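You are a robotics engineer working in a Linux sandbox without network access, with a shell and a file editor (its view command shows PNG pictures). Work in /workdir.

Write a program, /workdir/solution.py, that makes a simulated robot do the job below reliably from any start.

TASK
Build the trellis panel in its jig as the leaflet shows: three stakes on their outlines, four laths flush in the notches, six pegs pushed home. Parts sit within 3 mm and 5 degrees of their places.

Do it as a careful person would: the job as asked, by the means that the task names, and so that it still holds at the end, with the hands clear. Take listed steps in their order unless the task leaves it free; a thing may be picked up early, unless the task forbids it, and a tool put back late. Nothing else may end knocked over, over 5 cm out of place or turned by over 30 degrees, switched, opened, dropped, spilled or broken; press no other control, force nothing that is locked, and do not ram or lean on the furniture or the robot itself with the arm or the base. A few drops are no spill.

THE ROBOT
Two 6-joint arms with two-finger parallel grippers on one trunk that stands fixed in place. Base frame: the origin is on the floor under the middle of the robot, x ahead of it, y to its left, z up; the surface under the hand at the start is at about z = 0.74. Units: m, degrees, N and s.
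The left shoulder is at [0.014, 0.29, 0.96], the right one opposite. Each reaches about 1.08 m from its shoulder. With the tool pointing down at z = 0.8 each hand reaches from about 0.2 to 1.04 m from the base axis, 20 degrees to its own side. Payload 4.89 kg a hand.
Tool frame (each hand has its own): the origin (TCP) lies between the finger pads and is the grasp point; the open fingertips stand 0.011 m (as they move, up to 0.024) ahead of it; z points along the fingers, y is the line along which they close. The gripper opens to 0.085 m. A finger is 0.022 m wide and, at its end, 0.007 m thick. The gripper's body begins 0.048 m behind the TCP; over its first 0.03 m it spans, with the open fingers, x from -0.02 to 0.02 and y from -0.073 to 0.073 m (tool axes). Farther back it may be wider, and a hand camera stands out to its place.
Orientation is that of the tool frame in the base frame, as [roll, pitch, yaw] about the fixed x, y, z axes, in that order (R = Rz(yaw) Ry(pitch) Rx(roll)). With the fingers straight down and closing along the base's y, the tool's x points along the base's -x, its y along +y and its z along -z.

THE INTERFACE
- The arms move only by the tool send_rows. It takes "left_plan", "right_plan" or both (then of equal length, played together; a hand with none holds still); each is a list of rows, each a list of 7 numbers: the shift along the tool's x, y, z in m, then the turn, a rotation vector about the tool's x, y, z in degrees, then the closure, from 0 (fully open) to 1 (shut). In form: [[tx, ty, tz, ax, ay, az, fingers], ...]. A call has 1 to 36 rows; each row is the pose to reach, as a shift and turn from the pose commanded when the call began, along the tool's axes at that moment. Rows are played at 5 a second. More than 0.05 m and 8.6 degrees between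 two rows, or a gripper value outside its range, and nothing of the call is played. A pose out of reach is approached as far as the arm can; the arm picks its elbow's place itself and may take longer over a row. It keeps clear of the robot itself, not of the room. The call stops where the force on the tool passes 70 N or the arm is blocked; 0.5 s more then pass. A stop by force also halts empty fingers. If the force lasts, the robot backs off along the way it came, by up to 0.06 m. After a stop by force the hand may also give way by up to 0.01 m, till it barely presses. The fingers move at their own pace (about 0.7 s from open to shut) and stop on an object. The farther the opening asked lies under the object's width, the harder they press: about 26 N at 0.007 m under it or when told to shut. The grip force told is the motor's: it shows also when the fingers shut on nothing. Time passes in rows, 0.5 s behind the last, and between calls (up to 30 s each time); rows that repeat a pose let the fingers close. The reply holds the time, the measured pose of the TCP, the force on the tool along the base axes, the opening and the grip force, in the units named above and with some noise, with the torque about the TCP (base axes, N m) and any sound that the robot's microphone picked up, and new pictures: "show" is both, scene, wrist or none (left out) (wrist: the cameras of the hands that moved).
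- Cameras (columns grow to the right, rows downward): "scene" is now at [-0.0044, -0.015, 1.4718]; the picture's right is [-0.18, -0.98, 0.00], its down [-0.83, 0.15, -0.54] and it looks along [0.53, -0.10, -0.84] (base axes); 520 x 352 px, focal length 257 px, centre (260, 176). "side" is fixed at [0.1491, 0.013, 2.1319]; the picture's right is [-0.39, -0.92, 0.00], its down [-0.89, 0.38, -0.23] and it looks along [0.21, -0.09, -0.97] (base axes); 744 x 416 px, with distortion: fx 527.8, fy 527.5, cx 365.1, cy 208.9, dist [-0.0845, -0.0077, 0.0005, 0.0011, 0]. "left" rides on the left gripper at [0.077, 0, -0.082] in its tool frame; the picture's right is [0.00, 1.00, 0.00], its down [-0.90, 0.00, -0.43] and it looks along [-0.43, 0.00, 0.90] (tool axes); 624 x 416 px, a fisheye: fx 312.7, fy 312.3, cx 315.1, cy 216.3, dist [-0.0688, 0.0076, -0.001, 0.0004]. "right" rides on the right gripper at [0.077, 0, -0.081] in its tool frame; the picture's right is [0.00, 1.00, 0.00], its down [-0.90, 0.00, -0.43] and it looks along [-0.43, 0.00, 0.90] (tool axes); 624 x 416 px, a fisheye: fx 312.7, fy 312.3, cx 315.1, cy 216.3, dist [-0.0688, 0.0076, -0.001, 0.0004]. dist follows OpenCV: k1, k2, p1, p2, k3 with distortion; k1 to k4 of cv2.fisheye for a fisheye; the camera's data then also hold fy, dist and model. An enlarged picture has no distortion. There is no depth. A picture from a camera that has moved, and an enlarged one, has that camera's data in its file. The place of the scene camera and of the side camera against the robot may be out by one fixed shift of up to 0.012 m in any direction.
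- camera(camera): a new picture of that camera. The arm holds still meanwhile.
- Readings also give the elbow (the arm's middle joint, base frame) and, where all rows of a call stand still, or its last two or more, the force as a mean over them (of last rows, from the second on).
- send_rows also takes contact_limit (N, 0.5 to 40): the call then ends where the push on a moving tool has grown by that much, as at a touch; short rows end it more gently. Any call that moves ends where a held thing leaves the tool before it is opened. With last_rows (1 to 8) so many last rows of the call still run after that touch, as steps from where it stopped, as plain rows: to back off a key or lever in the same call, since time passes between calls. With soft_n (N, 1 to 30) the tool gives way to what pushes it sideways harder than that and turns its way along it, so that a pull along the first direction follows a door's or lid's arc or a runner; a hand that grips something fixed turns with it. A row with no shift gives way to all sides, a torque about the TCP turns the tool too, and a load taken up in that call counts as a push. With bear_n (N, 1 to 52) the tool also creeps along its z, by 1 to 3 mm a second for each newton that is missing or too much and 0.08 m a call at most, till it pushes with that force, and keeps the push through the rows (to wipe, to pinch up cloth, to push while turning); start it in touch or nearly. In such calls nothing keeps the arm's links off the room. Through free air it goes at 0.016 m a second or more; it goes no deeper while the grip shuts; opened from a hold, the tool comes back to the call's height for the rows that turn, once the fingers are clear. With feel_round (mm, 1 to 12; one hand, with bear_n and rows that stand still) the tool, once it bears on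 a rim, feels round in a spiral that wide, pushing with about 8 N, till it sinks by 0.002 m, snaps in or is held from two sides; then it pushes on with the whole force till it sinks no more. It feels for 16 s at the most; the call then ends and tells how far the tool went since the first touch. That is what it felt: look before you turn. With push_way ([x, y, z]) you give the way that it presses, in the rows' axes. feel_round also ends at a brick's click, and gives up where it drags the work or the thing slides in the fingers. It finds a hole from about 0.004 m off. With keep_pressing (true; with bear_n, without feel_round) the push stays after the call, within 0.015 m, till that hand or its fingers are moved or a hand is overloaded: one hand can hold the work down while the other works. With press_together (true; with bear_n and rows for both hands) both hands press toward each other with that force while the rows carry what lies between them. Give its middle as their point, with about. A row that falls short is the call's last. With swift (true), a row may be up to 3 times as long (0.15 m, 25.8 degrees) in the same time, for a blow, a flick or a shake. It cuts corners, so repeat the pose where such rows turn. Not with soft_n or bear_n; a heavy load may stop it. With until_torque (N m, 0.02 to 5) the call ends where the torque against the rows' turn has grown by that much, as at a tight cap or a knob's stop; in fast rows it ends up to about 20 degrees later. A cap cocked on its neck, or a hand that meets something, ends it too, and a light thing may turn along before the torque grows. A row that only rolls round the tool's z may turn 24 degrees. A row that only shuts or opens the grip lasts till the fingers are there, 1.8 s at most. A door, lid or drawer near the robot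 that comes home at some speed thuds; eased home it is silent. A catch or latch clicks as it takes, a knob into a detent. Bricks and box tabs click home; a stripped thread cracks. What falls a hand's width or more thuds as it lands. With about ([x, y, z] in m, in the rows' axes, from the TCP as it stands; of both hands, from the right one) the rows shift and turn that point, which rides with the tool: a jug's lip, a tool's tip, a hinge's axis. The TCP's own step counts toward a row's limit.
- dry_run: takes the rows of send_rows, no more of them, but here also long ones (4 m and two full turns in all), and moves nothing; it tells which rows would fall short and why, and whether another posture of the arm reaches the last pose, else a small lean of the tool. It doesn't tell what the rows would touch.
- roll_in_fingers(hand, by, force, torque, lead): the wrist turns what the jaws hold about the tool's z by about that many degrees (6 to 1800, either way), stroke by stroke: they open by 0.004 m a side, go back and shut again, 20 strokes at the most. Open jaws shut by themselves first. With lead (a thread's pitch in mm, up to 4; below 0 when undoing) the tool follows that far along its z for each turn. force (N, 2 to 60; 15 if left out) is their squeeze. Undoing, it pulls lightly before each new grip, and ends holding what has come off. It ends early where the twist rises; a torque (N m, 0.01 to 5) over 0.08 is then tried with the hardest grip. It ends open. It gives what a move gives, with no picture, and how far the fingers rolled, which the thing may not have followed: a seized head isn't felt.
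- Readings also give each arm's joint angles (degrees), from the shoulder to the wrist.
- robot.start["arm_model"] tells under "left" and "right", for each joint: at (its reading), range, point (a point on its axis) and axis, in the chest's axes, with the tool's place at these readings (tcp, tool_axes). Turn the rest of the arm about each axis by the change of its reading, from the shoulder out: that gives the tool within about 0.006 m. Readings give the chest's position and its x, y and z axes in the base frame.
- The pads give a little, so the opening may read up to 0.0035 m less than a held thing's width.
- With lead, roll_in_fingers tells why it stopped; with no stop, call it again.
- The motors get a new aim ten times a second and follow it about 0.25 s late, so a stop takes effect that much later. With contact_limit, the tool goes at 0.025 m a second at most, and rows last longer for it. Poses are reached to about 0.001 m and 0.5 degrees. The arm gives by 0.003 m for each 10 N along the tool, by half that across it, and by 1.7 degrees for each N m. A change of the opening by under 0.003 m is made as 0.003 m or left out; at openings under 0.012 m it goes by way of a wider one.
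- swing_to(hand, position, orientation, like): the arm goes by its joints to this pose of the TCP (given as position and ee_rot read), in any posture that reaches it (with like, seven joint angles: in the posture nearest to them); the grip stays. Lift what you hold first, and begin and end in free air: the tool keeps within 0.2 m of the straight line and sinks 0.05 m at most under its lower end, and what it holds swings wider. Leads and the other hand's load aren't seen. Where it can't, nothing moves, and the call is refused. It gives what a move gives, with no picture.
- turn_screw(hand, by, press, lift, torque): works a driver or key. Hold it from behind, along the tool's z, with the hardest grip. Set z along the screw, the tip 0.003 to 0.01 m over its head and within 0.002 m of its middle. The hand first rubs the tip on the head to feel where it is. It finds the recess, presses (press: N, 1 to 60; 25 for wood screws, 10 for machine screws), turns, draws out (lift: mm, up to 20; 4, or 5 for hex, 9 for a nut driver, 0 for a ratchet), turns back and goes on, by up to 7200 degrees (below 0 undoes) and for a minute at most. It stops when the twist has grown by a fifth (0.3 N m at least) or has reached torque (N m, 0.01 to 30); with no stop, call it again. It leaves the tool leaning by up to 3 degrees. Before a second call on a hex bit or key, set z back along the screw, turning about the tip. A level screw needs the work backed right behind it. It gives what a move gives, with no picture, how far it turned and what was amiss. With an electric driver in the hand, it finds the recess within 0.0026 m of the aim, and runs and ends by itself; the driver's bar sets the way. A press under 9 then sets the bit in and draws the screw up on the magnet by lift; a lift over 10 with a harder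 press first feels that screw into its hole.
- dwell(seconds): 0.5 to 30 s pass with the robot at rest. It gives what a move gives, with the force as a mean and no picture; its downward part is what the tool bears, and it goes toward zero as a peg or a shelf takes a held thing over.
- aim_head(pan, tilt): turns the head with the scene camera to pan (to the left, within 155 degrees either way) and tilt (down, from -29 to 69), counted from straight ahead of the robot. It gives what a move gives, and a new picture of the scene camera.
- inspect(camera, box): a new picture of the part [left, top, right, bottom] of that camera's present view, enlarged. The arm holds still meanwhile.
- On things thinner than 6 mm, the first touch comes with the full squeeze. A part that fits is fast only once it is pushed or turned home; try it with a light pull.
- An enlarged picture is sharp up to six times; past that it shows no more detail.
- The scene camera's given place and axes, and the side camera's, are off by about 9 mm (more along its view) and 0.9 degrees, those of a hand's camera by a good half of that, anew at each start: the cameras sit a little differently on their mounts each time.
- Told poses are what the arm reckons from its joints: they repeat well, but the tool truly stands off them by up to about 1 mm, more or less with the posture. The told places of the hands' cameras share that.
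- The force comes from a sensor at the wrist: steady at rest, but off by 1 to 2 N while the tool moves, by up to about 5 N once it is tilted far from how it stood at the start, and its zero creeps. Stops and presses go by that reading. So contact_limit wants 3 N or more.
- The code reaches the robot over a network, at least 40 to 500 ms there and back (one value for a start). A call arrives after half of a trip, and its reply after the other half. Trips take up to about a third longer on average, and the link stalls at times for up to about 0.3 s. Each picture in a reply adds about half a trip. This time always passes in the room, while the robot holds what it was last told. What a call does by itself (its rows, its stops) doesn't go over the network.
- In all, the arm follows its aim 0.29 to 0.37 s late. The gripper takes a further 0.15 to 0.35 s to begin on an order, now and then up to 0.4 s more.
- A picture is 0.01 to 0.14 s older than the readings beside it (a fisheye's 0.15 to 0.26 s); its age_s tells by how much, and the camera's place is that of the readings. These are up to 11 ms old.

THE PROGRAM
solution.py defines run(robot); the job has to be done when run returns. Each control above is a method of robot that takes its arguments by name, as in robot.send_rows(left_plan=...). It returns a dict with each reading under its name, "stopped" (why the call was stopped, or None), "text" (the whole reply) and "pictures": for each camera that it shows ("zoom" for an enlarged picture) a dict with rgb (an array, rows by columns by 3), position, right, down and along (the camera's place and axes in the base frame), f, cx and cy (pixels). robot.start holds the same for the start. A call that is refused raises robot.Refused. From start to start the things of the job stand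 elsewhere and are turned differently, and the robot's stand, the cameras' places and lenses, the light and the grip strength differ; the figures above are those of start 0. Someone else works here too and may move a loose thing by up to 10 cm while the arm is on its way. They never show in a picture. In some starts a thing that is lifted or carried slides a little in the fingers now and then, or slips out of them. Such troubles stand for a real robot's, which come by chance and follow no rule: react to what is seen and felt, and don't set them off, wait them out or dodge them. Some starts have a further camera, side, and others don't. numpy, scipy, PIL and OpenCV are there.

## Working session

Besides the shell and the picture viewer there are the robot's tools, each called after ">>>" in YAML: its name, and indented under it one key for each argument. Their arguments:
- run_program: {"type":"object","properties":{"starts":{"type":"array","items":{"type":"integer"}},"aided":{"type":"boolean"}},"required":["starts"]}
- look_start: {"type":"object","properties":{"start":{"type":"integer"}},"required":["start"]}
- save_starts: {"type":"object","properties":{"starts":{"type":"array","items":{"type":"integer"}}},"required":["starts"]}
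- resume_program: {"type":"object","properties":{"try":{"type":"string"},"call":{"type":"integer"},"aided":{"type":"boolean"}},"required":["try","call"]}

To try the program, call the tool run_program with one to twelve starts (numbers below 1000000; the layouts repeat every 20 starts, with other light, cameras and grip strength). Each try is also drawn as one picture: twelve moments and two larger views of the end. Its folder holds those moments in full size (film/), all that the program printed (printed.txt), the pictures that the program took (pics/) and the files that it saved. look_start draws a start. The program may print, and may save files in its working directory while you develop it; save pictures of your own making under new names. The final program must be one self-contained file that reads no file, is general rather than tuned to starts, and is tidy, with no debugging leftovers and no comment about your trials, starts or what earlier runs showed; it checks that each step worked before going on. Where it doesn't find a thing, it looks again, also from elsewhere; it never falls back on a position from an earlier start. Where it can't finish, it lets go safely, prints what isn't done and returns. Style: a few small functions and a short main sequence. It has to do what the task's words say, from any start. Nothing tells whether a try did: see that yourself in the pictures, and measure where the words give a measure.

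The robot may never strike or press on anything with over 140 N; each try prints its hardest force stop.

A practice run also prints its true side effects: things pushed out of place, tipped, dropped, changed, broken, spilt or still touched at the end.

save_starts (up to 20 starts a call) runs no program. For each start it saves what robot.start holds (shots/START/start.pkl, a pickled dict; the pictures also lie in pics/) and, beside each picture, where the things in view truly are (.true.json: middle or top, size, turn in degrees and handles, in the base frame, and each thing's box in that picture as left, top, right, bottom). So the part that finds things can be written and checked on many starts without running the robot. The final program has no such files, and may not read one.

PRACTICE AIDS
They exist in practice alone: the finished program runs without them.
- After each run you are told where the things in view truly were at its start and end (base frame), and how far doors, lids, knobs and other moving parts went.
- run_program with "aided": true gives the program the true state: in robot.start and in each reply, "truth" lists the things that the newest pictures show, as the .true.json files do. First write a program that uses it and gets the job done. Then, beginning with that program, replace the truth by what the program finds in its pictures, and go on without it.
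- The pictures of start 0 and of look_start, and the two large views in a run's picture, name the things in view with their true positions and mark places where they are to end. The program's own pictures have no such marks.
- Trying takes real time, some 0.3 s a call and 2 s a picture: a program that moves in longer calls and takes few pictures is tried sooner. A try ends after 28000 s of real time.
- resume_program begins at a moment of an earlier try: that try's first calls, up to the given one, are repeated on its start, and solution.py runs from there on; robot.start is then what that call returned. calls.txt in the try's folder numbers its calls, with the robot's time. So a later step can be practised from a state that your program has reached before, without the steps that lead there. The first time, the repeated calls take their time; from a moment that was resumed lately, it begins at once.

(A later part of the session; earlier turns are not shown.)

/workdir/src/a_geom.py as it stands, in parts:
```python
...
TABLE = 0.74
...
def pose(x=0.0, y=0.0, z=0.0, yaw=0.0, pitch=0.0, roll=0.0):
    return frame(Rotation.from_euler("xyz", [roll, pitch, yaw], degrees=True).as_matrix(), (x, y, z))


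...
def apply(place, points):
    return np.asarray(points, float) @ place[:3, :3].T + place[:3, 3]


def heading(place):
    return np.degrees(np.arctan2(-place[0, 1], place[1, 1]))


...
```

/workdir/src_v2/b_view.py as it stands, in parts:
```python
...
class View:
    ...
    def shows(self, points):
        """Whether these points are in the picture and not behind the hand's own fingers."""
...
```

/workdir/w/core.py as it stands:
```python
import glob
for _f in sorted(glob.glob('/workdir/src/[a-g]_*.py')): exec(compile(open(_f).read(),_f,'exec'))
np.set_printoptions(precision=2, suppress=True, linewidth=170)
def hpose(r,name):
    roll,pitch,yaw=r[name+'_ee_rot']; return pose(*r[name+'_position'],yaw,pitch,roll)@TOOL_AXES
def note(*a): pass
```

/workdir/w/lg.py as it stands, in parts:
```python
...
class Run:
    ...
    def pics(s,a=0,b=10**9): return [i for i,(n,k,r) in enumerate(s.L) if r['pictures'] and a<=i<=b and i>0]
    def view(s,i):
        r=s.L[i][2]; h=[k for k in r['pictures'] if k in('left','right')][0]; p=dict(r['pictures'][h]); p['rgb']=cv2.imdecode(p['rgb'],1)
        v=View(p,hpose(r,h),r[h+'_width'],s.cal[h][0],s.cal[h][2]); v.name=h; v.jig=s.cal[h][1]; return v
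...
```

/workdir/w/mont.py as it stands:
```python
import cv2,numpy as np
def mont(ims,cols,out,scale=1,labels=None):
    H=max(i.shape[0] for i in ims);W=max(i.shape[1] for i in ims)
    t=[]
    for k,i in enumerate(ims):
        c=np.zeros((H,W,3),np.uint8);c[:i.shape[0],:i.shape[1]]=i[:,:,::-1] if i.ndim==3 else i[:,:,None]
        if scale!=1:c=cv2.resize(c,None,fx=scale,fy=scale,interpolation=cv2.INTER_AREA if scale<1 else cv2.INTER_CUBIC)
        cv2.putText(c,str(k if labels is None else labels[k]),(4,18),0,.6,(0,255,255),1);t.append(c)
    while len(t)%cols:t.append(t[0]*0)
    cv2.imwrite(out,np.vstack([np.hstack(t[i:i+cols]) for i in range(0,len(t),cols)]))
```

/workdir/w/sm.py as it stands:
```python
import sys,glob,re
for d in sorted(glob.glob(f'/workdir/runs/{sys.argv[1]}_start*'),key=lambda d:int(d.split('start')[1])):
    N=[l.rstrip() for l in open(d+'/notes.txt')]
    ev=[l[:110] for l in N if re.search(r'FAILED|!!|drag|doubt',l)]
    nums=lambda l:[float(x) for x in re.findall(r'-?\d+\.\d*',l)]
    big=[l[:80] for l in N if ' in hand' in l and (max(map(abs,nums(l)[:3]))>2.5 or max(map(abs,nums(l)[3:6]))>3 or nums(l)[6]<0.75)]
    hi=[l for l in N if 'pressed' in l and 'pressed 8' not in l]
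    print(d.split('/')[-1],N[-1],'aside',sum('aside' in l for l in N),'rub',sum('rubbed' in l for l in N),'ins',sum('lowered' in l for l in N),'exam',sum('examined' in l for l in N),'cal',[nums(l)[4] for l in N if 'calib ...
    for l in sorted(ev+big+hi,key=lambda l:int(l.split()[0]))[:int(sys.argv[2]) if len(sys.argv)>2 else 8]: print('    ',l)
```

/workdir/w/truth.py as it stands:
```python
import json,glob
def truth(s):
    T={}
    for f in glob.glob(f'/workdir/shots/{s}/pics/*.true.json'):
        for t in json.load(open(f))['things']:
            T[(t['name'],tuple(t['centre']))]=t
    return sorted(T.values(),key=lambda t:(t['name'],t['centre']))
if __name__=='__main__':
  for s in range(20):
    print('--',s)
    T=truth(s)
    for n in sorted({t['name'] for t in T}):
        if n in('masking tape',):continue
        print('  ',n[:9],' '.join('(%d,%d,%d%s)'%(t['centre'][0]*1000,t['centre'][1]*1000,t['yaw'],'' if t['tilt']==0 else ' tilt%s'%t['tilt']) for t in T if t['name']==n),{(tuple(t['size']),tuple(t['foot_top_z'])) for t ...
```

>>> run_program:
  starts: [21,23,24,26,27,28,31,32,33,35,37,39]

```text
start 21: the program ran to its end; ended at 1290 s after 497 calls; force stops 0; side effects: none; picture: runs/019_start21/film.png
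truly, at the start (base frame, m): notched stake middle [0.476, -0.023, 0.748], turned -90.0 degrees; notched stake middle [0.519, 0.055, 0.748], turned -91.0 degrees; notched stake middle [0.57, -0.002, 0.748], turned -89.0 degrees; drilled lath middle [0.646, 0.262, 0.748], turned 0.0 degrees; long lath middle [0.663, 0.208, 0.748], turned -1.0 degrees; long lath middle [0.632, 0.322, 0.748], turned 5.0 degrees; drilled lath middle [0.638, 0.445, 0.748], turned -83.0 degrees; wooden peg middle [0.524, -0.345, 0.754], turned 81.0 degrees; wooden peg middle [0.454, -0.258, 0.754], turned 140.0 degrees; wooden peg middle [0.517, -0.196, 0.754], turned 116.0 degrees; wooden peg middle [0.571, -0.28, 0.754], turned 89.0 degrees; wooden peg middle [0.804, -0.126, 0.754], turned 89.0 degrees; wooden peg middle [0.874, -0.259, 0.754], turned 88.0 degrees; peg holder middle [0.665, -0.34, 0.751], turned -90.0 degrees; wooden mallet middle [1.03, -0.45, 0.77], turned -78.0 degrees
truly, at the end (base frame, m): notched stake middle [0.638, -0.04, 0.76], turned -90.0 degrees; notched stake middle [0.698, -0.04, 0.76], turned -90.0 degrees; notched stake middle [0.758, -0.04, 0.76], turned -90.0 degrees; drilled lath middle [0.643, 0.287, 0.75], turned 7.0 degrees; long lath middle [0.663, 0.208, 0.748], turned -1.0 degrees; long lath middle [0.632, 0.322, 0.748], turned 5.0 degrees; drilled lath middle [0.699, -0.19, 0.76], turned 0.0 degrees; wooden peg middle [0.524, -0.345, 0.754], turned 81.0 degrees; wooden peg middle [0.454, -0.258, 0.754], turned 140.0 degrees; wooden peg middle [0.517, -0.196, 0.754], turned 116.0 degrees; wooden peg middle [0.571, -0.28, 0.754], turned 89.0 degrees; wooden peg middle [0.804, -0.126, 0.754], turned 89.0 degrees; wooden peg middle [0.874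, -0.259, 0.754], turned 88.0 degrees; grooved post middle [0.508, 0.835, 0.811], turned 0.0 degrees; grooved post middle [0.582, 0.835, 0.811], turned 90.0 degrees; post holder middle [0.545, 0.875, 0.754], turned -90.0 degrees
stake: stopped in row 1 (left hand): the held thing left the tool
drilled lath: stopped in row 2 (left hand): the held thing left the tool
drilled lath: no loose drilled lath was found
drilled lath: the drilled lath is no longer where it was
drilled lath: no loose drilled lath was found
drilled lath: no loose drilled lath was found
Stopped, as a drilled lath could not be built in. Not in place: drilled lath, long lath, long lath, peg, peg, peg, peg, peg, peg.

start 23: the program ran to its end; ended at 1089 s after 449 calls; force stops 0; side effects: none; picture: runs/019_start23/film.png
truly, at the start (base frame, m): notched stake middle [0.428, 0.096, 0.748], turned -89.0 degrees; notched stake middle [0.467, 0.12, 0.748], turned -90.0 degrees; notched stake middle [0.517, 0.078, 0.748], turned -89.0 degrees; drilled lath middle [0.618, 0.361, 0.748], turned 10.0 degrees; long lath middle [0.61, 0.3, 0.748], turned 178.0 degrees; long lath middle [0.697, 0.428, 0.748], turned 7.0 degrees; drilled lath middle [0.527, 0.535, 0.748], turned -22.0 degrees; wooden peg middle [0.526, -0.33, 0.754], turned 1.0 degrees; wooden peg middle [0.744, -0.006, 0.754], turned 119.0 degrees; wooden peg middle [0.804, -0.18, 0.754], turned -104.0 degrees; wooden peg middle [0.73, -0.175, 0.754], turned 72.0 degrees; wooden peg middle [0.744, -0.327, 0.754], turned -100.0 degrees; wooden peg middle [0.81, -0.132, 0.754], turned -95.0 degrees; peg holder middle [0.615, -0.24, 0.751], turned -90.0 degrees; leaflet middle [0.929, 0.126, 0.873], turned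 -86.0 degrees
truly, at the end (base frame, m): notched stake middle [0.588, 0.059, 0.76], turned -90.0 degrees; notched stake middle [0.648, 0.06, 0.76], turned -90.0 degrees; notched stake middle [0.708, 0.06, 0.76], turned -90.0 degrees; drilled lath middle [0.622, 0.282, 0.75], turned 2.0 degrees; long lath middle [0.611, 0.305, 0.748], turned 180.0 degrees; long lath middle [0.697, 0.428, 0.748], turned 7.0 degrees; drilled lath middle [0.649, -0.091, 0.76], turned 0.0 degrees; wooden peg middle [0.526, -0.33, 0.754], turned 1.0 degrees; wooden peg middle [0.479, -0.139, 0.754], turned -153.0 degrees; wooden peg middle [0.804, -0.18, 0.754], turned -104.0 degrees; wooden peg middle [0.73, -0.175, 0.754], turned 72.0 degrees; wooden peg middle [0.744, -0.327, 0.754], turned -100.0 degrees; wooden peg middle [0.81, -0.132, 0.754], turned -95.0 degrees; grooved post middle [0.458, 0.935, 0.811], turned 0.0 degrees; grooved post middle [0.532, 0.935, 0.811], turned 90.0 degrees
drilled lath: stopped in row 6 (left hand): the held thing left the tool
drilled lath: no loose drilled lath was found
drilled lath: no loose drilled lath was found
drilled lath: no loose drilled lath was found
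Stopped, as a drilled lath could not be built in. Not in place: drilled lath, long lath, long lath, peg, peg, peg, peg, peg, peg.

start 24: the program ran to its end; ended at 1160 s after 623 calls; force stops 0; side effects: none; picture: runs/019_start24/film.png
truly, at the start (base frame, m): notched stake middle [0.482, -0.111, 0.748], turned -90.0 degrees; notched stake middle [0.52, -0.09, 0.748], turned -90.0 degrees; notched stake middle [0.569, -0.134, 0.748], turned -86.0 degrees; drilled lath middle [0.668, 0.161, 0.748], turned -169.0 degrees; long lath middle [0.513, 0.247, 0.748], turned -74.0 degrees; long lath middle [0.751, 0.271, 0.748], turned -8.0 degrees; drilled lath middle [0.695, 0.392, 0.748], turned 166.0 degrees; wooden peg middle [0.457, -0.377, 0.754], turned -165.0 degrees; wooden peg middle [0.491, -0.377, 0.754], turned -134.0 degrees; wooden peg middle [0.772, -0.454, 0.754], turned -115.0 degrees; wooden peg middle [0.638, -0.507, 0.754], turned 138.0 degrees; wooden peg middle [0.533, -0.353, 0.754], turned 16.0 degrees; wooden peg middle [0.602, -0.482, 0.754], turned -75.0 degrees; peg holder middle [0.665, -0.39, 0.751], turned -90.0 degrees; leaflet middle [0.973, -0.023, 0.873], turned -87.0 degrees
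truly, at the end (base frame, m): notched stake middle [0.638, -0.089, 0.76], turned -90.0 degrees; notched stake middle [0.698, -0.09, 0.76], turned -90.0 degrees; notched stake middle [0.758, -0.09, 0.76], turned -90.0 degrees; drilled lath middle [0.698, -0.24, 0.76], turned 180.0 degrees; long lath middle [0.698, -0.09, 0.76], turned 0.0 degrees; long lath middle [0.698, -0.165, 0.76], turned 0.0 degrees; drilled lath middle [0.698, -0.015, 0.76], turned 180.0 degrees; wooden peg middle [0.758, -0.015, 0.767], turned -164.0 degrees; wooden peg middle [0.698, -0.24, 0.767], turned -130.0 degrees; wooden peg middle [0.638, -0.239, 0.767], turned -74.0 degrees; wooden peg middle [0.638, -0.015, 0.767], turned 137.0 degrees; wooden peg middle [0.758, -0.24, 0.767], turned 16.0 degrees; wooden peg middle [0.698, -0.015, 0.767], turned -75.0 degrees; grooved post middle [0.508, 0.785, 0.811], turned 0.0 degrees; grooved post middle [0.582, 0.785, 0.811], turned 90.0 degrees; post holder middle [0.545, 0.825, 0.754], turned -90.0 degrees
The panel is built.

start 26: the program ran to its end; ended at 1529 s after 726 calls; force stops 0; side effects: none; picture: runs/019_start26/film.png
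truly, at the start (base frame, m): notched stake middle [0.433, 0.076, 0.748], turned 91.0 degrees; notched stake middle [0.505, -0.107, 0.748], turned -86.0 degrees; notched stake middle [0.57, -0.03, 0.748], turned -90.0 degrees; drilled lath middle [0.656, 0.287, 0.748], turned 6.0 degrees; long lath middle [0.66, 0.209, 0.748], turned 10.0 degrees; long lath middle [0.754, 0.411, 0.748], turned -12.0 degrees; drilled lath middle [0.521, 0.3, 0.748], turned 89.0 degrees; wooden peg middle [0.544, -0.364, 0.754], turned 97.0 degrees; wooden peg middle [0.712, -0.291, 0.761], turned -160.0 degrees; wooden peg middle [0.832, -0.387, 0.754], turned -108.0 degrees; wooden peg middle [0.791, -0.294, 0.754], turned -130.0 degrees; wooden peg middle [0.855, -0.302, 0.754], turned -65.0 degrees; wooden peg middle [0.605, -0.159, 0.754], turned -58.0 degrees; peg holder middle [0.665, -0.34, 0.751], turned -90.0 degrees
truly, at the end (base frame, m): notched stake middle [0.638, -0.04, 0.76], turned -90.0 degrees; notched stake middle [0.698, -0.04, 0.76], turned -90.0 degrees; notched stake middle [0.758, -0.039, 0.76], turned -90.0 degrees; drilled lath middle [0.697, -0.19, 0.76], turned 0.0 degrees; long lath middle [0.698, -0.115, 0.76], turned 0.0 degrees; long lath middle [0.698, -0.04, 0.76], turned 0.0 degrees; drilled lath middle [0.697, 0.035, 0.76], turned 0.0 degrees; wooden peg middle [0.757, 0.035, 0.767], turned 100.0 degrees; wooden peg middle [0.637, 0.035, 0.767], turned -72.0 degrees; wooden peg middle [0.697, 0.035, 0.767], turned -106.0 degrees; wooden peg middle [0.697, -0.19, 0.767], turned -132.0 degrees; wooden peg middle [0.637, -0.191, 0.767], turned -81.0 degrees; wooden peg middle [0.757, -0.189, 0.767], turned -59.0 degrees; grooved post middle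 [0.508, 0.835, 0.811], turned 0.0 degrees; grooved post middle [0.582, 0.835, 0.811], turned 90.0 degrees; post holder middle [0.545, 0.875, 0.754], turned -90.0 degrees
drilled lath: the left hand doesn't hold the drilled lath
The panel is built.

start 27: the program ran to its end; ended at 1442 s after 695 calls; force stops 0; side effects: none; picture: runs/019_start27/film.png
truly, at the start (base frame, m): notched stake middle [0.421, -0.132, 0.748], turned -93.0 degrees; notched stake middle [0.49, -0.058, 0.748], turned -90.0 degrees; notched stake middle [0.773, -0.337, 0.748], turned 89.0 degrees; drilled lath middle [0.637, 0.428, 0.748], turned -46.0 degrees; long lath middle [0.645, 0.164, 0.748], turned 5.0 degrees; long lath middle [0.628, 0.276, 0.748], turned -13.0 degrees; drilled lath middle [0.605, 0.21, 0.748], turned 180.0 degrees; wooden peg middle [0.451, -0.498, 0.754], turned -158.0 degrees; wooden peg middle [0.556, -0.046, 0.754], turned 136.0 degrees; wooden peg middle [0.557, -0.156, 0.754], turned 15.0 degrees; wooden peg middle [0.504, -0.374, 0.754], turned 121.0 degrees; wooden peg middle [0.501, -0.307, 0.754], turned -90.0 degrees; wooden peg middle [0.46, -0.372, 0.754], turned -92.0 degrees; peg holder middle [0.615, -0.39, 0.751], turned -90.0 degrees; masking tape middle [0.97, 0.36, 0.752], turned -90.0 degrees
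truly, at the end (base frame, m): notched stake middle [0.588, -0.09, 0.76], turned -90.0 degrees; notched stake middle [0.708, -0.09, 0.76], turned -90.0 degrees; notched stake middle [0.648, -0.09, 0.76], turned -90.0 degrees; drilled lath middle [0.648, -0.015, 0.76], turned 0.0 degrees; long lath middle [0.648, -0.165, 0.76], turned 0.0 degrees; long lath middle [0.648, -0.09, 0.76], turned 0.0 degrees; drilled lath middle [0.648, -0.24, 0.76], turned -180.0 degrees; wooden peg middle [0.588, -0.015, 0.767], turned -158.0 degrees; wooden peg middle [0.648, -0.24, 0.767], turned 138.0 degrees; wooden peg middle [0.708, -0.24, 0.767], turned 13.0 degrees; wooden peg middle [0.708, -0.015, 0.767], turned 120.0 degrees; wooden peg middle [0.588, -0.241, 0.767], turned -90.0 degrees; wooden peg middle [0.648, -0.015, 0.767], turned -92.0 degrees; grooved post middle [0.458, 0.785, 0.811], turned 0.0 degrees; grooved post middle [0.532, 0.785, 0.811], turned 90.0 degrees; post holder middle [0.495, 0.825, 0.754], turned -90.0 degrees
The panel is built.

start 28: the program ran to its end; ended at 3202 s after 1193 calls; force stops 0; side effects: none; picture: runs/019_start28/film.png
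truly, at the start (base frame, m): notched stake middle [0.411, -0.036, 0.748], turned -89.0 degrees; notched stake middle [0.463, -0.003, 0.748], turned -90.0 degrees; notched stake middle [0.509, -0.076, 0.748], turned -92.0 degrees; drilled lath middle [0.609, 0.443, 0.748], turned 175.0 degrees; long lath middle [0.607, 0.194, 0.748], turned -1.0 degrees; long lath middle [0.492, 0.274, 0.748], turned -8.0 degrees; drilled lath middle [0.758, 0.345, 0.748], turned -141.0 degrees; wooden peg middle [0.674, -0.444, 0.754], turned -157.0 degrees; wooden peg middle [0.455, -0.278, 0.754], turned 12.0 degrees; wooden peg middle [0.749, -0.237, 0.754], turned 35.0 degrees; wooden peg middle [0.556, -0.195, 0.754], turned -154.0 degrees; wooden peg middle [0.82, -0.255, 0.754], turned -115.0 degrees; wooden peg middle [0.723, -0.293, 0.754], turned -115.0 degrees; peg holder middle [0.615, -0.34, 0.751], turned -90.0 degrees; leaflet middle [0.911, 0.018, 0.873], turned -98.0 degrees; masking tape middle [0.97, 0.41, 0.752], turned -90.0 degrees
truly, at the end (base frame, m): notched stake middle [0.588, -0.04, 0.76], turned -90.0 degrees; notched stake middle [0.648, -0.04, 0.76], turned -90.0 degrees; notched stake middle [0.708, -0.04, 0.76], turned -90.0 degrees; drilled lath middle [0.648, 0.035, 0.76], turned 180.0 degrees; long lath middle [0.648, -0.115, 0.76], turned 0.0 degrees; long lath middle [0.648, -0.04, 0.76], turned 0.0 degrees; drilled lath middle [0.648, -0.19, 0.76], turned -180.0 degrees; wooden peg middle [0.648, 0.035, 0.767], turned -161.0 degrees; wooden peg middle [0.708, 0.035, 0.767], turned 11.0 degrees; wooden peg middle [0.648, -0.19, 0.767], turned 47.0 degrees; wooden peg middle [0.708, -0.19, 0.767], turned -158.0 degrees; wooden peg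 middle [0.82, -0.255, 0.754], turned -115.0 degrees; wooden peg middle [0.588, -0.19, 0.767], turned -116.0 degrees; grooved post middle [0.458, 0.835, 0.811], turned 0.0 degrees; grooved post middle [0.532, 0.835, 0.811], turned 90.0 degrees; post holder middle [0.495, 0.875, 0.754], turned -90.0 degrees
long lath: the long lath is no longer where it was
peg: neither hand gets at the part
peg: neither hand gets at the part
peg: neither hand gets at the part
peg: neither hand gets at the part
peg: neither hand gets at the part
peg: neither hand gets at the part
peg: neither hand gets at the part
peg: neither hand gets at the part
peg: neither hand gets at the part
peg: neither hand gets at the part
peg: neither hand gets at the part
peg: neither hand gets at the part
Stopped, as a peg could not be built in. Not in place: peg.

start 31: the program ran to its end; ended at 2026 s after 855 calls; force stops 0; side effects: none; picture: runs/019_start31/film.png
truly, at the start (base frame, m): notched stake middle [0.305, 0.002, 0.748], turned -93.0 degrees; notched stake middle [0.368, -0.005, 0.748], turned -86.0 degrees; notched stake middle [0.426, 0.026, 0.748], turned -91.0 degrees; drilled lath middle [0.479, 0.332, 0.748], turned 2.0 degrees; long lath middle [0.497, 0.267, 0.748], turned -4.0 degrees; long lath middle [0.509, 0.395, 0.748], turned -8.0 degrees; drilled lath middle [0.445, 0.489, 0.748], turned 171.0 degrees; wooden peg middle [0.514, -0.38, 0.754], turned 179.0 degrees; wooden peg middle [0.46, -0.228, 0.754], turned -85.0 degrees; wooden peg middle [0.527, -0.228, 0.747], turned -176.0 degrees; wooden peg middle [0.439, -0.378, 0.754], turned 95.0 degrees; wooden peg middle [0.687, -0.172, 0.754], turned 81.0 degrees; wooden peg middle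 [0.415, -0.277, 0.754], turned 168.0 degrees; peg holder middle [0.515, -0.29, 0.751], turned -90.0 degrees; masking tape middle [0.87, 0.46, 0.752], turned -90.0 degrees; leaflet middle [0.814, 0.096, 0.873], turned -103.0 degrees
truly, at the end (base frame, m): notched stake middle [0.488, 0.009, 0.76], turned -90.0 degrees; notched stake middle [0.548, 0.009, 0.76], turned -90.0 degrees; notched stake middle [0.608, 0.009, 0.76], turned -90.0 degrees; drilled lath middle [0.548, -0.14, 0.76], turned 0.0 degrees; long lath middle [0.548, -0.065, 0.76], turned 0.0 degrees; long lath middle [0.548, 0.01, 0.76], turned 0.0 degrees; drilled lath middle [0.548, 0.084, 0.76], turned 180.0 degrees; wooden peg middle [0.488, -0.14, 0.767], turned -165.0 degrees; wooden peg middle [0.548, 0.084, 0.767], turned -12.0 degrees; wooden peg middle [0.488, 0.084, 0.767], turned 60.0 degrees; wooden peg middle [0.608, 0.084, 0.767], turned 96.0 degrees; wooden peg middle [0.608, -0.141, 0.767], turned 158.0 degrees; wooden peg middle [0.548, -0.141, 0.767], turned 167.0 degrees; grooved post middle [0.432, 0.885, 0.811], turned 90.0 degrees; grooved post middle [0.358, 0.885, 0.811], turned 0.0 degrees; short side board middle [0.565, 0.846, 0.77], turned 0.0 degrees
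peg: stopped in row 2 (right hand): the held thing left the tool
peg: the peg doesn't go into its place
The panel is built.

start 32: the program ran to its end; ended at 1641 s after 761 calls; force stops 1, the hardest at 70 N; side effects: none; picture: runs/019_start32/film.png
truly, at the start (base frame, m): notched stake middle [0.32, -0.05, 0.748], turned -90.0 degrees; notched stake middle [0.36, 0.003, 0.748], turned -90.0 degrees; notched stake middle [0.403, 0.002, 0.748], turned -90.0 degrees; drilled lath middle [0.474, 0.286, 0.748], turned -12.0 degrees; long lath middle [0.563, 0.215, 0.748], turned 8.0 degrees; long lath middle [0.61, 0.391, 0.748], turned -5.0 degrees; drilled lath middle [0.393, 0.379, 0.748], turned 175.0 degrees; wooden peg middle [0.376, -0.203, 0.754], turned 105.0 degrees; wooden peg middle [0.547, -0.249, 0.754], turned 93.0 degrees; wooden peg middle [0.425, -0.245, 0.747], turned -10.0 degrees; wooden peg middle [0.644, -0.392, 0.754], turned -16.0 degrees; wooden peg middle [0.419, -0.228, 0.754], turned -27.0 degrees; wooden peg middle [0.546, -0.301, 0.754], turned -84.0 degrees; masking tape middle [0.87, 0.41, 0.752], turned -90.0 degrees; wooden mallet middle [0.88, -0.45, 0.77], turned -78.0 degrees; leaflet middle [0.824, -0.05, 0.873], turned -85.0 degrees
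truly, at the end (base frame, m): notched stake middle [0.488, -0.04, 0.76], turned -90.0 degrees; notched stake middle [0.548, -0.039, 0.76], turned -90.0 degrees; notched stake middle [0.608, -0.039, 0.76], turned -90.0 degrees; drilled lath middle [0.549, -0.19, 0.76], turned 0.0 degrees; long lath middle [0.548, -0.115, 0.76], turned 0.0 degrees; long lath middle [0.548, -0.04, 0.76], turned 0.0 degrees; drilled lath middle [0.548, 0.036, 0.76], turned -180.0 degrees; wooden peg middle [0.609, -0.19, 0.767], turned 105.0 degrees; wooden peg middle [0.548, 0.036, 0.767], turned 7.0 degrees; wooden peg middle [0.488, 0.035, 0.767], turned 48.0 degrees; wooden peg middle [0.489, -0.19, 0.767], turned -17.0 degrees; wooden peg middle [0.608, 0.035, 0.767], turned 17.0 degrees; wooden peg middle [0.549, -0.19, 0.767], turned -87.0 degrees; grooved post middle [0.432, 0.835, 0.811], turned 90.0 degrees; grooved post middle [0.358, 0.835, 0.811], turned 0.0 degrees; short side board middle [0.565, 0.796, 0.77], turned 0.0 degrees
peg: stopped in row 24 (left hand): the force on the tool passed its limit at 70 N (the readings are from after the stop)
The panel is built.

start 33: the program ran to its end; ended at 1420 s after 666 calls; force stops 0; side effects: none; picture: runs/019_start33/film.png
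truly, at the start (base frame, m): notched stake middle [0.461, 0.074, 0.748], turned -91.0 degrees; notched stake middle [0.516, -0.094, 0.748], turned 91.0 degrees; notched stake middle [0.56, 0.061, 0.748], turned -92.0 degrees; drilled lath middle [0.589, 0.333, 0.748], turned -147.0 degrees; long lath middle [0.563, 0.426, 0.748], turned 178.0 degrees; long lath middle [0.597, 0.564, 0.748], turned -180.0 degrees; drilled lath middle [0.739, 0.495, 0.748], turned 1.0 degrees; wooden peg middle [0.687, -0.326, 0.754], turned -162.0 degrees; wooden peg middle [0.792, 0.067, 0.754], turned 44.0 degrees; wooden peg middle [0.807, -0.103, 0.754], turned 90.0 degrees; wooden peg middle [0.567, -0.179, 0.754], turned -86.0 degrees; wooden peg middle [0.848, -0.279, 0.754], turned -169.0 degrees; wooden peg middle [0.8, -0.155, 0.754], turned 166.0 degrees; peg holder middle [0.665, -0.24, 0.751], turned -90.0 degrees
truly, at the end (base frame, m): notched stake middle [0.638, 0.06, 0.76], turned -90.0 degrees; notched stake middle [0.698, 0.059, 0.76], turned -90.0 degrees; notched stake middle [0.758, 0.06, 0.76], turned -90.0 degrees; drilled lath middle [0.697, -0.09, 0.76], turned -180.0 degrees; long lath middle [0.697, -0.015, 0.76], turned -180.0 degrees; long lath middle [0.698, 0.06, 0.76], turned -180.0 degrees; drilled lath middle [0.697, 0.135, 0.76], turned 0.0 degrees; wooden peg middle [0.637, 0.135, 0.767], turned -164.0 degrees; wooden peg middle [0.757, -0.09, 0.767], turned 75.0 degrees; wooden peg middle [0.697, -0.091, 0.767], turned 85.0 degrees; wooden peg middle [0.757, 0.135, 0.767], turned -88.0 degrees; wooden peg middle [0.697, 0.135, 0.767], turned -156.0 degrees; wooden peg middle [0.637, -0.091, 0.767], turned 165.0 degrees; grooved post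 middle [0.508, 0.935, 0.811], turned 0.0 degrees; grooved post middle [0.582, 0.935, 0.811], turned 90.0 degrees
The panel is built.

start 35: the program ran to its end; ended at 1159 s after 622 calls; force stops 0; side effects: none; picture: runs/019_start35/film.png
truly, at the start (base frame, m): notched stake middle [0.36, -0.111, 0.748], turned -94.0 degrees; notched stake middle [0.421, -0.017, 0.748], turned 94.0 degrees; notched stake middle [0.479, -0.085, 0.748], turned -91.0 degrees; drilled lath middle [0.493, 0.211, 0.748], turned -4.0 degrees; long lath middle [0.437, 0.3, 0.748], turned -175.0 degrees; long lath middle [0.681, 0.409, 0.748], turned -145.0 degrees; drilled lath middle [0.665, 0.214, 0.748], turned -66.0 degrees; wooden peg middle [0.353, -0.428, 0.754], turned 30.0 degrees; wooden peg middle [0.434, -0.288, 0.754], turned 47.0 degrees; wooden peg middle [0.759, -0.323, 0.754], turned 97.0 degrees; wooden peg middle [0.46, -0.329, 0.754], turned 149.0 degrees; wooden peg middle [0.573, -0.307, 0.754], turned 149.0 degrees; wooden peg middle [0.739, -0.496, 0.754], turned -147.0 degrees; peg holder middle [0.565, -0.39, 0.751], turned -90.0 degrees; leaflet middle [0.891, -0.039, 0.873], turned -100.0 degrees
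truly, at the end (base frame, m): notched stake middle [0.538, -0.09, 0.76], turned -90.0 degrees; notched stake middle [0.598, -0.09, 0.76], turned -90.0 degrees; notched stake middle [0.658, -0.09, 0.76], turned -90.0 degrees; drilled lath middle [0.598, -0.015, 0.76], turned 0.0 degrees; long lath middle [0.598, -0.165, 0.76], turned 180.0 degrees; long lath middle [0.598, -0.09, 0.76], turned 180.0 degrees; drilled lath middle [0.598, -0.24, 0.76], turned 180.0 degrees; wooden peg middle [0.599, -0.015, 0.767], turned 30.0 degrees; wooden peg middle [0.598, -0.24, 0.767], turned 46.0 degrees; wooden peg middle [0.658, -0.015, 0.767], turned 98.0 degrees; wooden peg middle [0.538, -0.24, 0.767], turned 149.0 degrees; wooden peg middle [0.658, -0.24, 0.767], turned 75.0 degrees; wooden peg middle [0.538, -0.015, 0.767], turned -146.0 degrees; grooved post middle [0.482, 0.785, 0.811], turned 90.0 degrees; post holder middle [0.445, 0.825, 0.754], turned -90.0 degrees; short side board middle [0.615, 0.746, 0.77], turned 0.0 degrees
The panel is built.

start 37: the program ran to its end; ended at 1326 s after 671 calls; force stops 0; side effects: none; picture: runs/019_start37/film.png
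truly, at the start (base frame, m): notched stake middle [0.364, -0.048, 0.748], turned -94.0 degrees; notched stake middle [0.428, -0.075, 0.748], turned -88.0 degrees; notched stake middle [0.47, -0.08, 0.748], turned -90.0 degrees; drilled lath middle [0.411, 0.208, 0.748], turned -37.0 degrees; long lath middle [0.643, 0.212, 0.748], turned -18.0 degrees; long lath middle [0.608, 0.417, 0.748], turned 3.0 degrees; drilled lath middle [0.443, 0.316, 0.748], turned 15.0 degrees; wooden peg middle [0.426, -0.312, 0.754], turned -98.0 degrees; wooden peg middle [0.394, -0.384, 0.754], turned -95.0 degrees; wooden peg middle [0.695, -0.422, 0.754], turned -3.0 degrees; wooden peg middle [0.756, -0.451, 0.754], turned 173.0 degrees; wooden peg middle [0.685, -0.32, 0.754], turned -137.0 degrees; wooden peg middle [0.471, -0.293, 0.754], turned 154.0 degrees; peg holder middle [0.565, -0.39, 0.751], turned -90.0 degrees; leaflet middle [0.838, -0.096, 0.873], turned -82.0 degrees
truly, at the end (base frame, m): notched stake middle [0.538, -0.091, 0.76], turned -90.0 degrees; notched stake middle [0.598, -0.091, 0.76], turned -90.0 degrees; notched stake middle [0.658, -0.091, 0.76], turned -90.0 degrees; drilled lath middle [0.598, -0.24, 0.76], turned 0.0 degrees; long lath middle [0.598, -0.165, 0.76], turned 0.0 degrees; long lath middle [0.598, -0.09, 0.76], turned 0.0 degrees; drilled lath middle [0.597, -0.016, 0.76], turned 0.0 degrees; wooden peg middle [0.538, -0.241, 0.767], turned -101.0 degrees; wooden peg middle [0.597, -0.016, 0.767], turned -96.0 degrees; wooden peg middle [0.657, -0.016, 0.767], turned -25.0 degrees; wooden peg middle [0.537, -0.016, 0.767], turned 171.0 degrees; wooden peg middle [0.598, -0.241, 0.767], turned -138.0 degrees; wooden peg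 middle [0.658, -0.24, 0.767], turned 153.0 degrees; grooved post middle [0.408, 0.785, 0.811], turned 0.0 degrees; grooved post middle [0.482, 0.785, 0.811], turned 90.0 degrees; post holder middle [0.445, 0.825, 0.754], turned -90.0 degrees
drilled lath: the left hand meets something above the drilled lath
The panel is built.

start 39: the program ran to its end; ended at 1416 s after 664 calls; force stops 1, the hardest at 74 N; side effects: none; picture: runs/019_start39/film.png
truly, at the start (base frame, m): notched stake middle [0.307, 0.049, 0.748], turned -92.0 degrees; notched stake middle [0.372, 0.07, 0.748], turned -89.0 degrees; notched stake middle [0.42, 0.02, 0.748], turned -90.0 degrees; drilled lath middle [0.411, 0.319, 0.748], turned -11.0 degrees; long lath middle [0.519, 0.242, 0.748], turned 0.0 degrees; long lath middle [0.477, 0.375, 0.748], turned 2.0 degrees; drilled lath middle [0.481, 0.492, 0.748], turned -59.0 degrees; wooden peg middle [0.646, -0.043, 0.754], turned -121.0 degrees; wooden peg middle [0.373, -0.244, 0.754], turned 131.0 degrees; wooden peg middle [0.564, -0.215, 0.754], turned 124.0 degrees; wooden peg middle [0.455, -0.197, 0.754], turned -6.0 degrees; wooden peg middle [0.634, -0.226, 0.754], turned 1.0 degrees; wooden peg middle [0.314, -0.178, 0.754], turned -148.0 degrees; peg holder middle [0.515, -0.29, 0.751], turned -90.0 degrees; leaflet middle [0.777, -0.005, 0.873], turned -89.0 degrees; masking tape middle [0.87, 0.46, 0.752], turned -90.0 degrees
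truly, at the end (base frame, m): notched stake middle [0.488, 0.01, 0.76], turned -90.0 degrees; notched stake middle [0.548, 0.009, 0.76], turned -90.0 degrees; notched stake middle [0.608, 0.009, 0.76], turned -90.0 degrees; drilled lath middle [0.548, -0.141, 0.76], turned 0.0 degrees; long lath middle [0.548, -0.065, 0.76], turned 0.0 degrees; long lath middle [0.548, 0.01, 0.76], turned 0.0 degrees; drilled lath middle [0.548, 0.085, 0.76], turned 0.0 degrees; wooden peg middle [0.608, -0.14, 0.767], turned -125.0 degrees; wooden peg middle [0.548, 0.084, 0.767], turned 130.0 degrees; wooden peg middle [0.548, -0.141, 0.767], turned 45.0 degrees; wooden peg middle [0.488, -0.141, 0.767], turned -38.0 degrees; wooden peg middle [0.608, 0.084, 0.767], turned -2.0 degrees; wooden peg middle [0.488, 0.085, 0.767], turned -148.0 degrees; grooved post middle [0.432, 0.885, 0.811], turned 90.0 degrees; grooved post middle [0.358, 0.885, 0.811], turned 0.0 degrees; short side board middle [0.565, 0.846, 0.77], turned 0.0 degrees
peg: stopped in row 12 (left hand): the force on the tool passed its limit at 74 N (the readings are from after the stop)
The panel is built.
```

```bash
cd /workdir; python w/sm.py 019
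```

```text
019_start21 497 end 1289.7 aside 0 rub 1 ins 4 exam 25 cal [0.74, 0.742]
     170 !!stop stopped in row 1 (left hand): the held thing left the tool; the commanded pose is now the measured 
     172 FAILED stopped in row 1 (left hand): the held thing left the tool
     242 !!stop stopped in row 2 (left hand): the held thing left the tool; the commanded pose is now the measured 
     244 FAILED stopped in row 2 (left hand): the held thing left the tool
     342 FAILED no loose drilled lath was found
     383 FAILED the drilled lath is no longer where it was
     448 FAILED no loose drilled lath was found
     496 FAILED no loose drilled lath was found
019_start23 449 end 1089.1 aside 1 rub 1 ins 4 exam 23 cal [0.75, 0.751]
     239 !!stop stopped in row 6 (left hand): the held thing left the tool; the commanded pose is now the measured 
     241 FAILED stopped in row 6 (left hand): the held thing left the tool
     346 FAILED no loose drilled lath was found
     401 FAILED no loose drilled lath was found
     448 FAILED no loose drilled lath was found
019_start24 623 end 1160.1 aside 0 rub 2 ins 13 exam 13 cal [0.753, 0.749]
019_start26 726 end 1529.3 aside 2 rub 0 ins 13 exam 17 cal [0.761, 0.755]
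     271 FAILED the left hand doesn't hold the drilled lath
     717 doubt peg
019_start27 695 end 1442.0 aside 2 rub 1 ins 13 exam 16 cal [0.737, 0.737]
019_start28 1193 end 3201.5 aside 1 rub 1 ins 12 exam 65 cal [0.758, 0.741]
     390 FAILED the long lath is no longer where it was
     695 drag [25.  0.  0.]
     695 FAILED neither hand gets at the part
     741 drag [25.  0.  0.]
     741 FAILED neither hand gets at the part
     788 drag [25.  0.  0.]
     788 FAILED neither hand gets at the part
     841 drag [12.5  21.65  0.  ]
019_start31 855 end 2026.2 aside 1 rub 0 ins 19 exam 26 cal [0.762, 0.749]
     502 !!stop stopped in row 2 (right hand): the held thing left the tool; the commanded pose is now the measured
     504 FAILED stopped in row 2 (right hand): the held thing left the tool
     671 in hand [0.08 0.12 0.75] [-1.8   0.63 -0.01] 0.7
     681 in hand [-1.74  0.06  0.59] [-0.3   0.34 -0.01] 0.725
     691 in hand [ 1.21 -0.2  -0.46] [ 0.88 -0.14 -0.01] 0.7
     701 in hand [-0.79 -0.18  0.27] [ 0.14 -0.03 -0.02] 0.725
     711 in hand [ 0.98  0.18 -0.31] [-0.26 -0.22 -0.  ] 0.65
     721 in hand [ 0.44 -0.05 -0.08] [ 0.01  0.5  -0.02] 0.732
019_start32 761 end 1640.7 aside 1 rub 2 ins 13 exam 25 cal [0.756, 0.737]
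     580 !!stop stopped in row 24 (left hand): the force on the tool passed its limit at 70 N (the readings are fro
     580 FAILED stopped in row 24 (left hand): the force on the tool passed its limit at 70 N (the readings are fro
019_start33 666 end 1419.6 aside 1 rub 0 ins 13 exam 16 cal [0.743, 0.759]
019_start35 622 end 1159.3 aside 0 rub 0 ins 13 exam 13 cal [0.753, 0.751]
019_start37 671 end 1325.8 aside 0 rub 1 ins 13 exam 16 cal [0.744, 0.76]
     211 FAILED the left hand meets something above the drilled lath
     662 doubt peg
019_start39 664 end 1415.9 aside 1 rub 1 ins 13 exam 16 cal [0.747, 0.751]
     616 !!stop stopped in row 12 (left hand): the force on the tool passed its limit at 74 N (the readings are fro
     616 FAILED stopped in row 12 (left hand): the force on the tool passed its limit at 74 N (the readings are fro
```

```bash
cd /workdir/w; cat > cl.py <<'E'
from lg import *
import sys
R=Run(sys.argv[1])
for i in range(int(sys.argv[2]),int(sys.argv[3])+1):
    n,kw,r=R.L[i]; h='left' if 'left_plan' in kw else 'right'; P=hpose(r,h)
    print(i,h[0],len(kw[h+'_plan']),kw.get('contact_limit',''),'P' if r['pictures'] else '',np.round(P[:3,3]*1000,1),'hd',round(heading(P)),'z',P[:3,2],r[h+'_width'],r[h+'_ft_force'],*((r[h+'_wrist_torque'],np.round(r[h+'_joint angles']),r[h+'_elbow']) if len(sys.argv)>4 else ()),(r['stopped'] or '')[11:18])
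E
awk '$1>=560 && $1<=610' ../runs/019_start32/notes.txt | cut -c1-130; python cl.py 019_start32 577 583 v; awk '$1>=600 && $1<=640' ../runs/019_start39/notes.txt | cut -c1-130; python cl.py 019_start39 612 619 v; python - <<'E'
from lg import *
print(Run('019_start32').L[580][2]['text'][-500:])
E
```

```text
561 pressed 8 -0.152 2.0
571 examined peg [ 425.69 -244.46  754.  ] [ 422.9  -251.01  746.99] -99.628 [-1.  0. -0.] 1.0
580 !!stop stopped in row 24 (left hand): the force on the tool passed its limit at 70 N (the readings are from after the stop); t
580 FAILED stopped in row 24 (left hand): the force on the tool passed its limit at 70 N (the readings are from after the stop)
589 examined peg [ 625.74 -100.41  754.  ] [603.17 -92.3  760.98] -0.401 [0. 0. 1.] 0.212
595 examined peg [ 426.24 -244.41  754.  ] [ 422.71 -251.12  747.13] -99.493 [-1.   -0.    0.01] 0.975
607 examined peg [639.68 -44.59 754.  ] [619.03 -53.95 765.7 ] -1.911 [-1.   -0.   -0.07] 0.244
577 l 24   [635.3 100.2 848.9] hd 0 z [-0.37  0.    0.93] 0.0851 [-0.4, -0.9, 0.7] [0.11, -0.01, 0.02] [ 20.  30.   0. 108. 158.  97.  19.] [0.2549, 0.3419, 1.33] 
578 l 2   [710.4 100.3 848. ] hd 0 z [-0.37 -0.01  0.93] 0.0851 [-0.8, -0.8, 0.7] [0.09, -0.06, 0.01] [ 18.  36.   0.  97. 154.  97.  16.] [0.296, 0.3371, 1.3031] 
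579 l 2  P [710.4 100.2 848.4] hd 0 z [-0.38 -0.    0.93] 0.0851 [-0.7, -0.7, 0.6] [0.09, -0.05, 0.0] [ 18.  36.   0.  97. 154.  97.  16.] [0.2962, 0.337, 1.3041] 
580 l 24   [842.6  87.5 866.1] hd -70 z [-0.16  0.35  0.92] 0.0845 [-4.9, -4.2, 1.6] [0.17, -0.12, -0.08] [  8.  49.   0.  67. 129.  71. -60.] [0.3771, 0.3661, 1.2379] row 24 
581 l 18   [ 420.6  620.7 1080. ] hd 0 z [-0.  0.  1.] 0.0851 [-0.3, 0.0, -0.4] [0.01, -0.04, -0.02] [-48. -13.   0. 111.  97.  90. -48.] [0.0001, 0.342, 1.3738] 
582 r 16   [ 600.3  -40.3 1036.4] hd 0 z [0.17 0.   0.99] 0.0848 [-0.6, -0.1, 0.7] [0.05, -0.09, -0.05] [22. 27.  0. 70. 88. 86. 22.] [0.2371, -0.3409, 1.3382] 
583 r 2  P [ 600.2  -39.7 1036.7] hd 0 z [0.17 0.   0.99] 0.0848 [-0.3, -0.6, 0.7] [0.12, -0.04, -0.07] [22. 27.  0. 70. 88. 86. 22.] [0.2381, -0.3399, 1.3379] 
602 lowered [ 0.09  0.07 -0.88]
611 pressed 8 -1.231 -0.2
616 !!stop stopped in row 12 (left hand): the force on the tool passed its limit at 74 N (the readings are from after the stop); t
616 FAILED stopped in row 12 (left hand): the force on the tool passed its limit at 74 N (the readings are from after the stop)
629 examined peg [ 313.79 -174.88  754.  ] [ 313.81 -178.41  761.4 ] 0.614 [ 0. -0.  1.] 0.976
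629 plans direct:0.0,right,-0,1.00,0.026
632 hover 1.0
638 grip -0.593 0.014 24.3
612 r 3   [547.1  84.2 829.5] hd 0 z [-0.  0.  1.] 0.0 [1.0, -0.7, -2.2] [0.1, 0.11, -0.05] [ 35.  38.   0.  86. 124.  90.  35.] [0.2731, -0.2621, 1.2929] 
613 r 19   [ 422.7 -621.6 1077. ] hd 0 z [ 0.   -0.01  1.  ] 0.0 [1.0, -0.8, -1.5] [0.11, 0.12, -0.04] [-48. -13.   0. 111.  98.  90. -48.] [0.0033, -0.346, 1.375] 
614 l 16   [ 600.5   11.2 1037.4] hd 0 z [ 0.17 -0.    0.98] 0.0853 [-0.5, 0.6, -0.7] [-0.13, -0.07, 0.0] [24. 30.  0. 66. 86. 86. 24.] [0.249, 0.3271, 1.3301] 
615 l 2  P [ 599.8    9.9 1036.2] hd 0 z [ 0.17 -0.    0.98] 0.0853 [-0.3, 0.8, -0.9] [-0.13, -0.02, 0.0] [24. 30.  0. 66. 87. 86. 24.] [0.2491, 0.327, 1.3291] 
616 l 12   [852.9 169.8 880.8] hd 55 z [0.12 0.29 0.95] 0.0853 [-5.6, -0.7, 1.9] [-0.21, -0.3, -0.11] [ 3. 55.  0. 47. 96. 73. 57.] [0.4069, 0.3931, 1.204] row 12 
617 l 24   [ 529.9    4.2 1043.2] hd 1 z [0.19 0.   0.98] 0.0853 [-0.7, 0.3, -1.0] [-0.07, -0.09, 0.01] [27. 22.  0. 76. 88. 85. 28.] [0.2009, 0.3399, 1.353] 
618 l 2   [ 598.8    9.7 1039.8] hd 0 z [ 0.17 -0.    0.98] 0.0853 [-0.2, -0.1, -0.6] [-0.02, -0.02, -0.03] [24. 30.  0. 66. 86. 86. 24.] [0.2481, 0.3268, 1.33] 
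619 l 2  P [ 598.8    9.6 1039.5] hd 0 z [ 0.17 -0.    0.99] 0.0853 [-0.1, 0.3, -0.7] [-0.08, -0.01, 0.0] [24. 30.  0. 66. 86. 86. 24.] [0.2481, 0.3268, 1.33] 
int angles: [-47.8, -13.1, 0.0, 110.7, 97.3, 90.4, -47.6]
right_elbow: [-0.0, -0.344, 1.3741]
left joints allow a turn about the tool's z of: [110.0, -230.0]
chest position: [0.0, -0.0001, 0.9599]
chest axes: [[1.0, 0.0, 0.0001], [0.0, 1.0, 0.0001], [-0.0001, -0.0001, 1.0]]
head pan, tilt: [3.3, 56.8]
stops so far: 1, the hardest at 70 N
stopped in row 24 (left hand): the force on the tool passed its limit at 70 N (the readings are from after the stop); the commanded pose is now the measured one
```

```bash
cd /workdir/w; python - <<'E'
from lg import *
from truth import truth
for s in (21,23,24,26,27,28,31,32,33,35,37,39):
    R=Run(f'019_start{s}'); T=[t for t in truth(s%20) if t['name']=='leaflet']
    cal=[l.split(']')[1][-6:]+l.split(']')[2] for l in open(R.dir+'/notes.txt') if 'calibrated' in l]
    if T:
        t=T[0]; P=pose(*t['centre'][:2],TABLE,t['yaw']+90)
        print(s,t['size'],apply(inv(P),R.cal['leaflet'][:3,3])*1000,round(heading(R.cal['leaflet'])-t['yaw']-90,1))
    else: print(s,R.cal['leaflet'][:3,3],heading(R.cal['leaflet']))
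R=Run('019_start28')
print([l.strip() for l in open(R.dir+'/notes.txt') if 650<int(l.split()[0])<700])
ids=R.pics(650,700)
k=[i for i in ids if R.view(i).shows(np.array([[.82,-.255,.755]])).all()]
mont([R.view(i).picture['rgb'] for i in k[:4]],2,'/tmp/a.png',labels=k)
E
```

```text
21 [ 0.89 -0.08  0.74] -8.0
23 [0.42, 0.193, 0.265] [-96.09  -3.35   0.  ] 0.0
24 [ 0.87 -0.02  0.74] 4.0
26 [0.42, 0.193, 0.265] [-96.53  -7.52   0.  ] 1.0
27 [0.42, 0.193, 0.265] [-101.      9.03    0.  ] 0.0
28 [0.81 0.03 0.74] -8.0
31 [0.42, 0.193, 0.265] [-97.14  -5.67   0.  ] 1.0
32 [0.42, 0.193, 0.265] [-96.64  -8.3    0.  ] 1.0
33 [0.42, 0.193, 0.265] [-89.41   7.65   0.  ] 0.0
35 [0.42, 0.193, 0.265] [-101.34   -5.62    0.  ] 2.0
37 [0.42, 0.193, 0.265] [-90.91  -5.98   0.  ] 0.0
39 [0.42, 0.193, 0.265] [-98.48   6.2    0.  ] -1.0
['654 examined peg [ 822.   -260.14  754.  ] [ 819.78 -255.6   761.13] 0.134 [-0. -0.  1.] 0.931', '662 examined peg [741.36 -45.15 754.  ] [718.59 -54.61 765.66] -1.205 [-0.99  0.   -0.11] 0.308', '668 examined peg [553.86 -45.15 754.  ] [569.76 -62.84 767.18] 177.307 [-0.57  0.07  0.82] 0.192', '684 examined peg [739.38 -32.71 754.  ] [718.83 -54.58 767.25] -2.652 [-1.   -0.   -0.05] 0.263', '690 examined peg [ 737.88 -106.21  754.  ] [ 718.72 -129.72  766.2 ] -1.863 [-1.   -0.   -0.08] 0.321', '695 plans', '695 drag [25.  0.  0.]', '695 FAILED neither hand gets at the part']
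```

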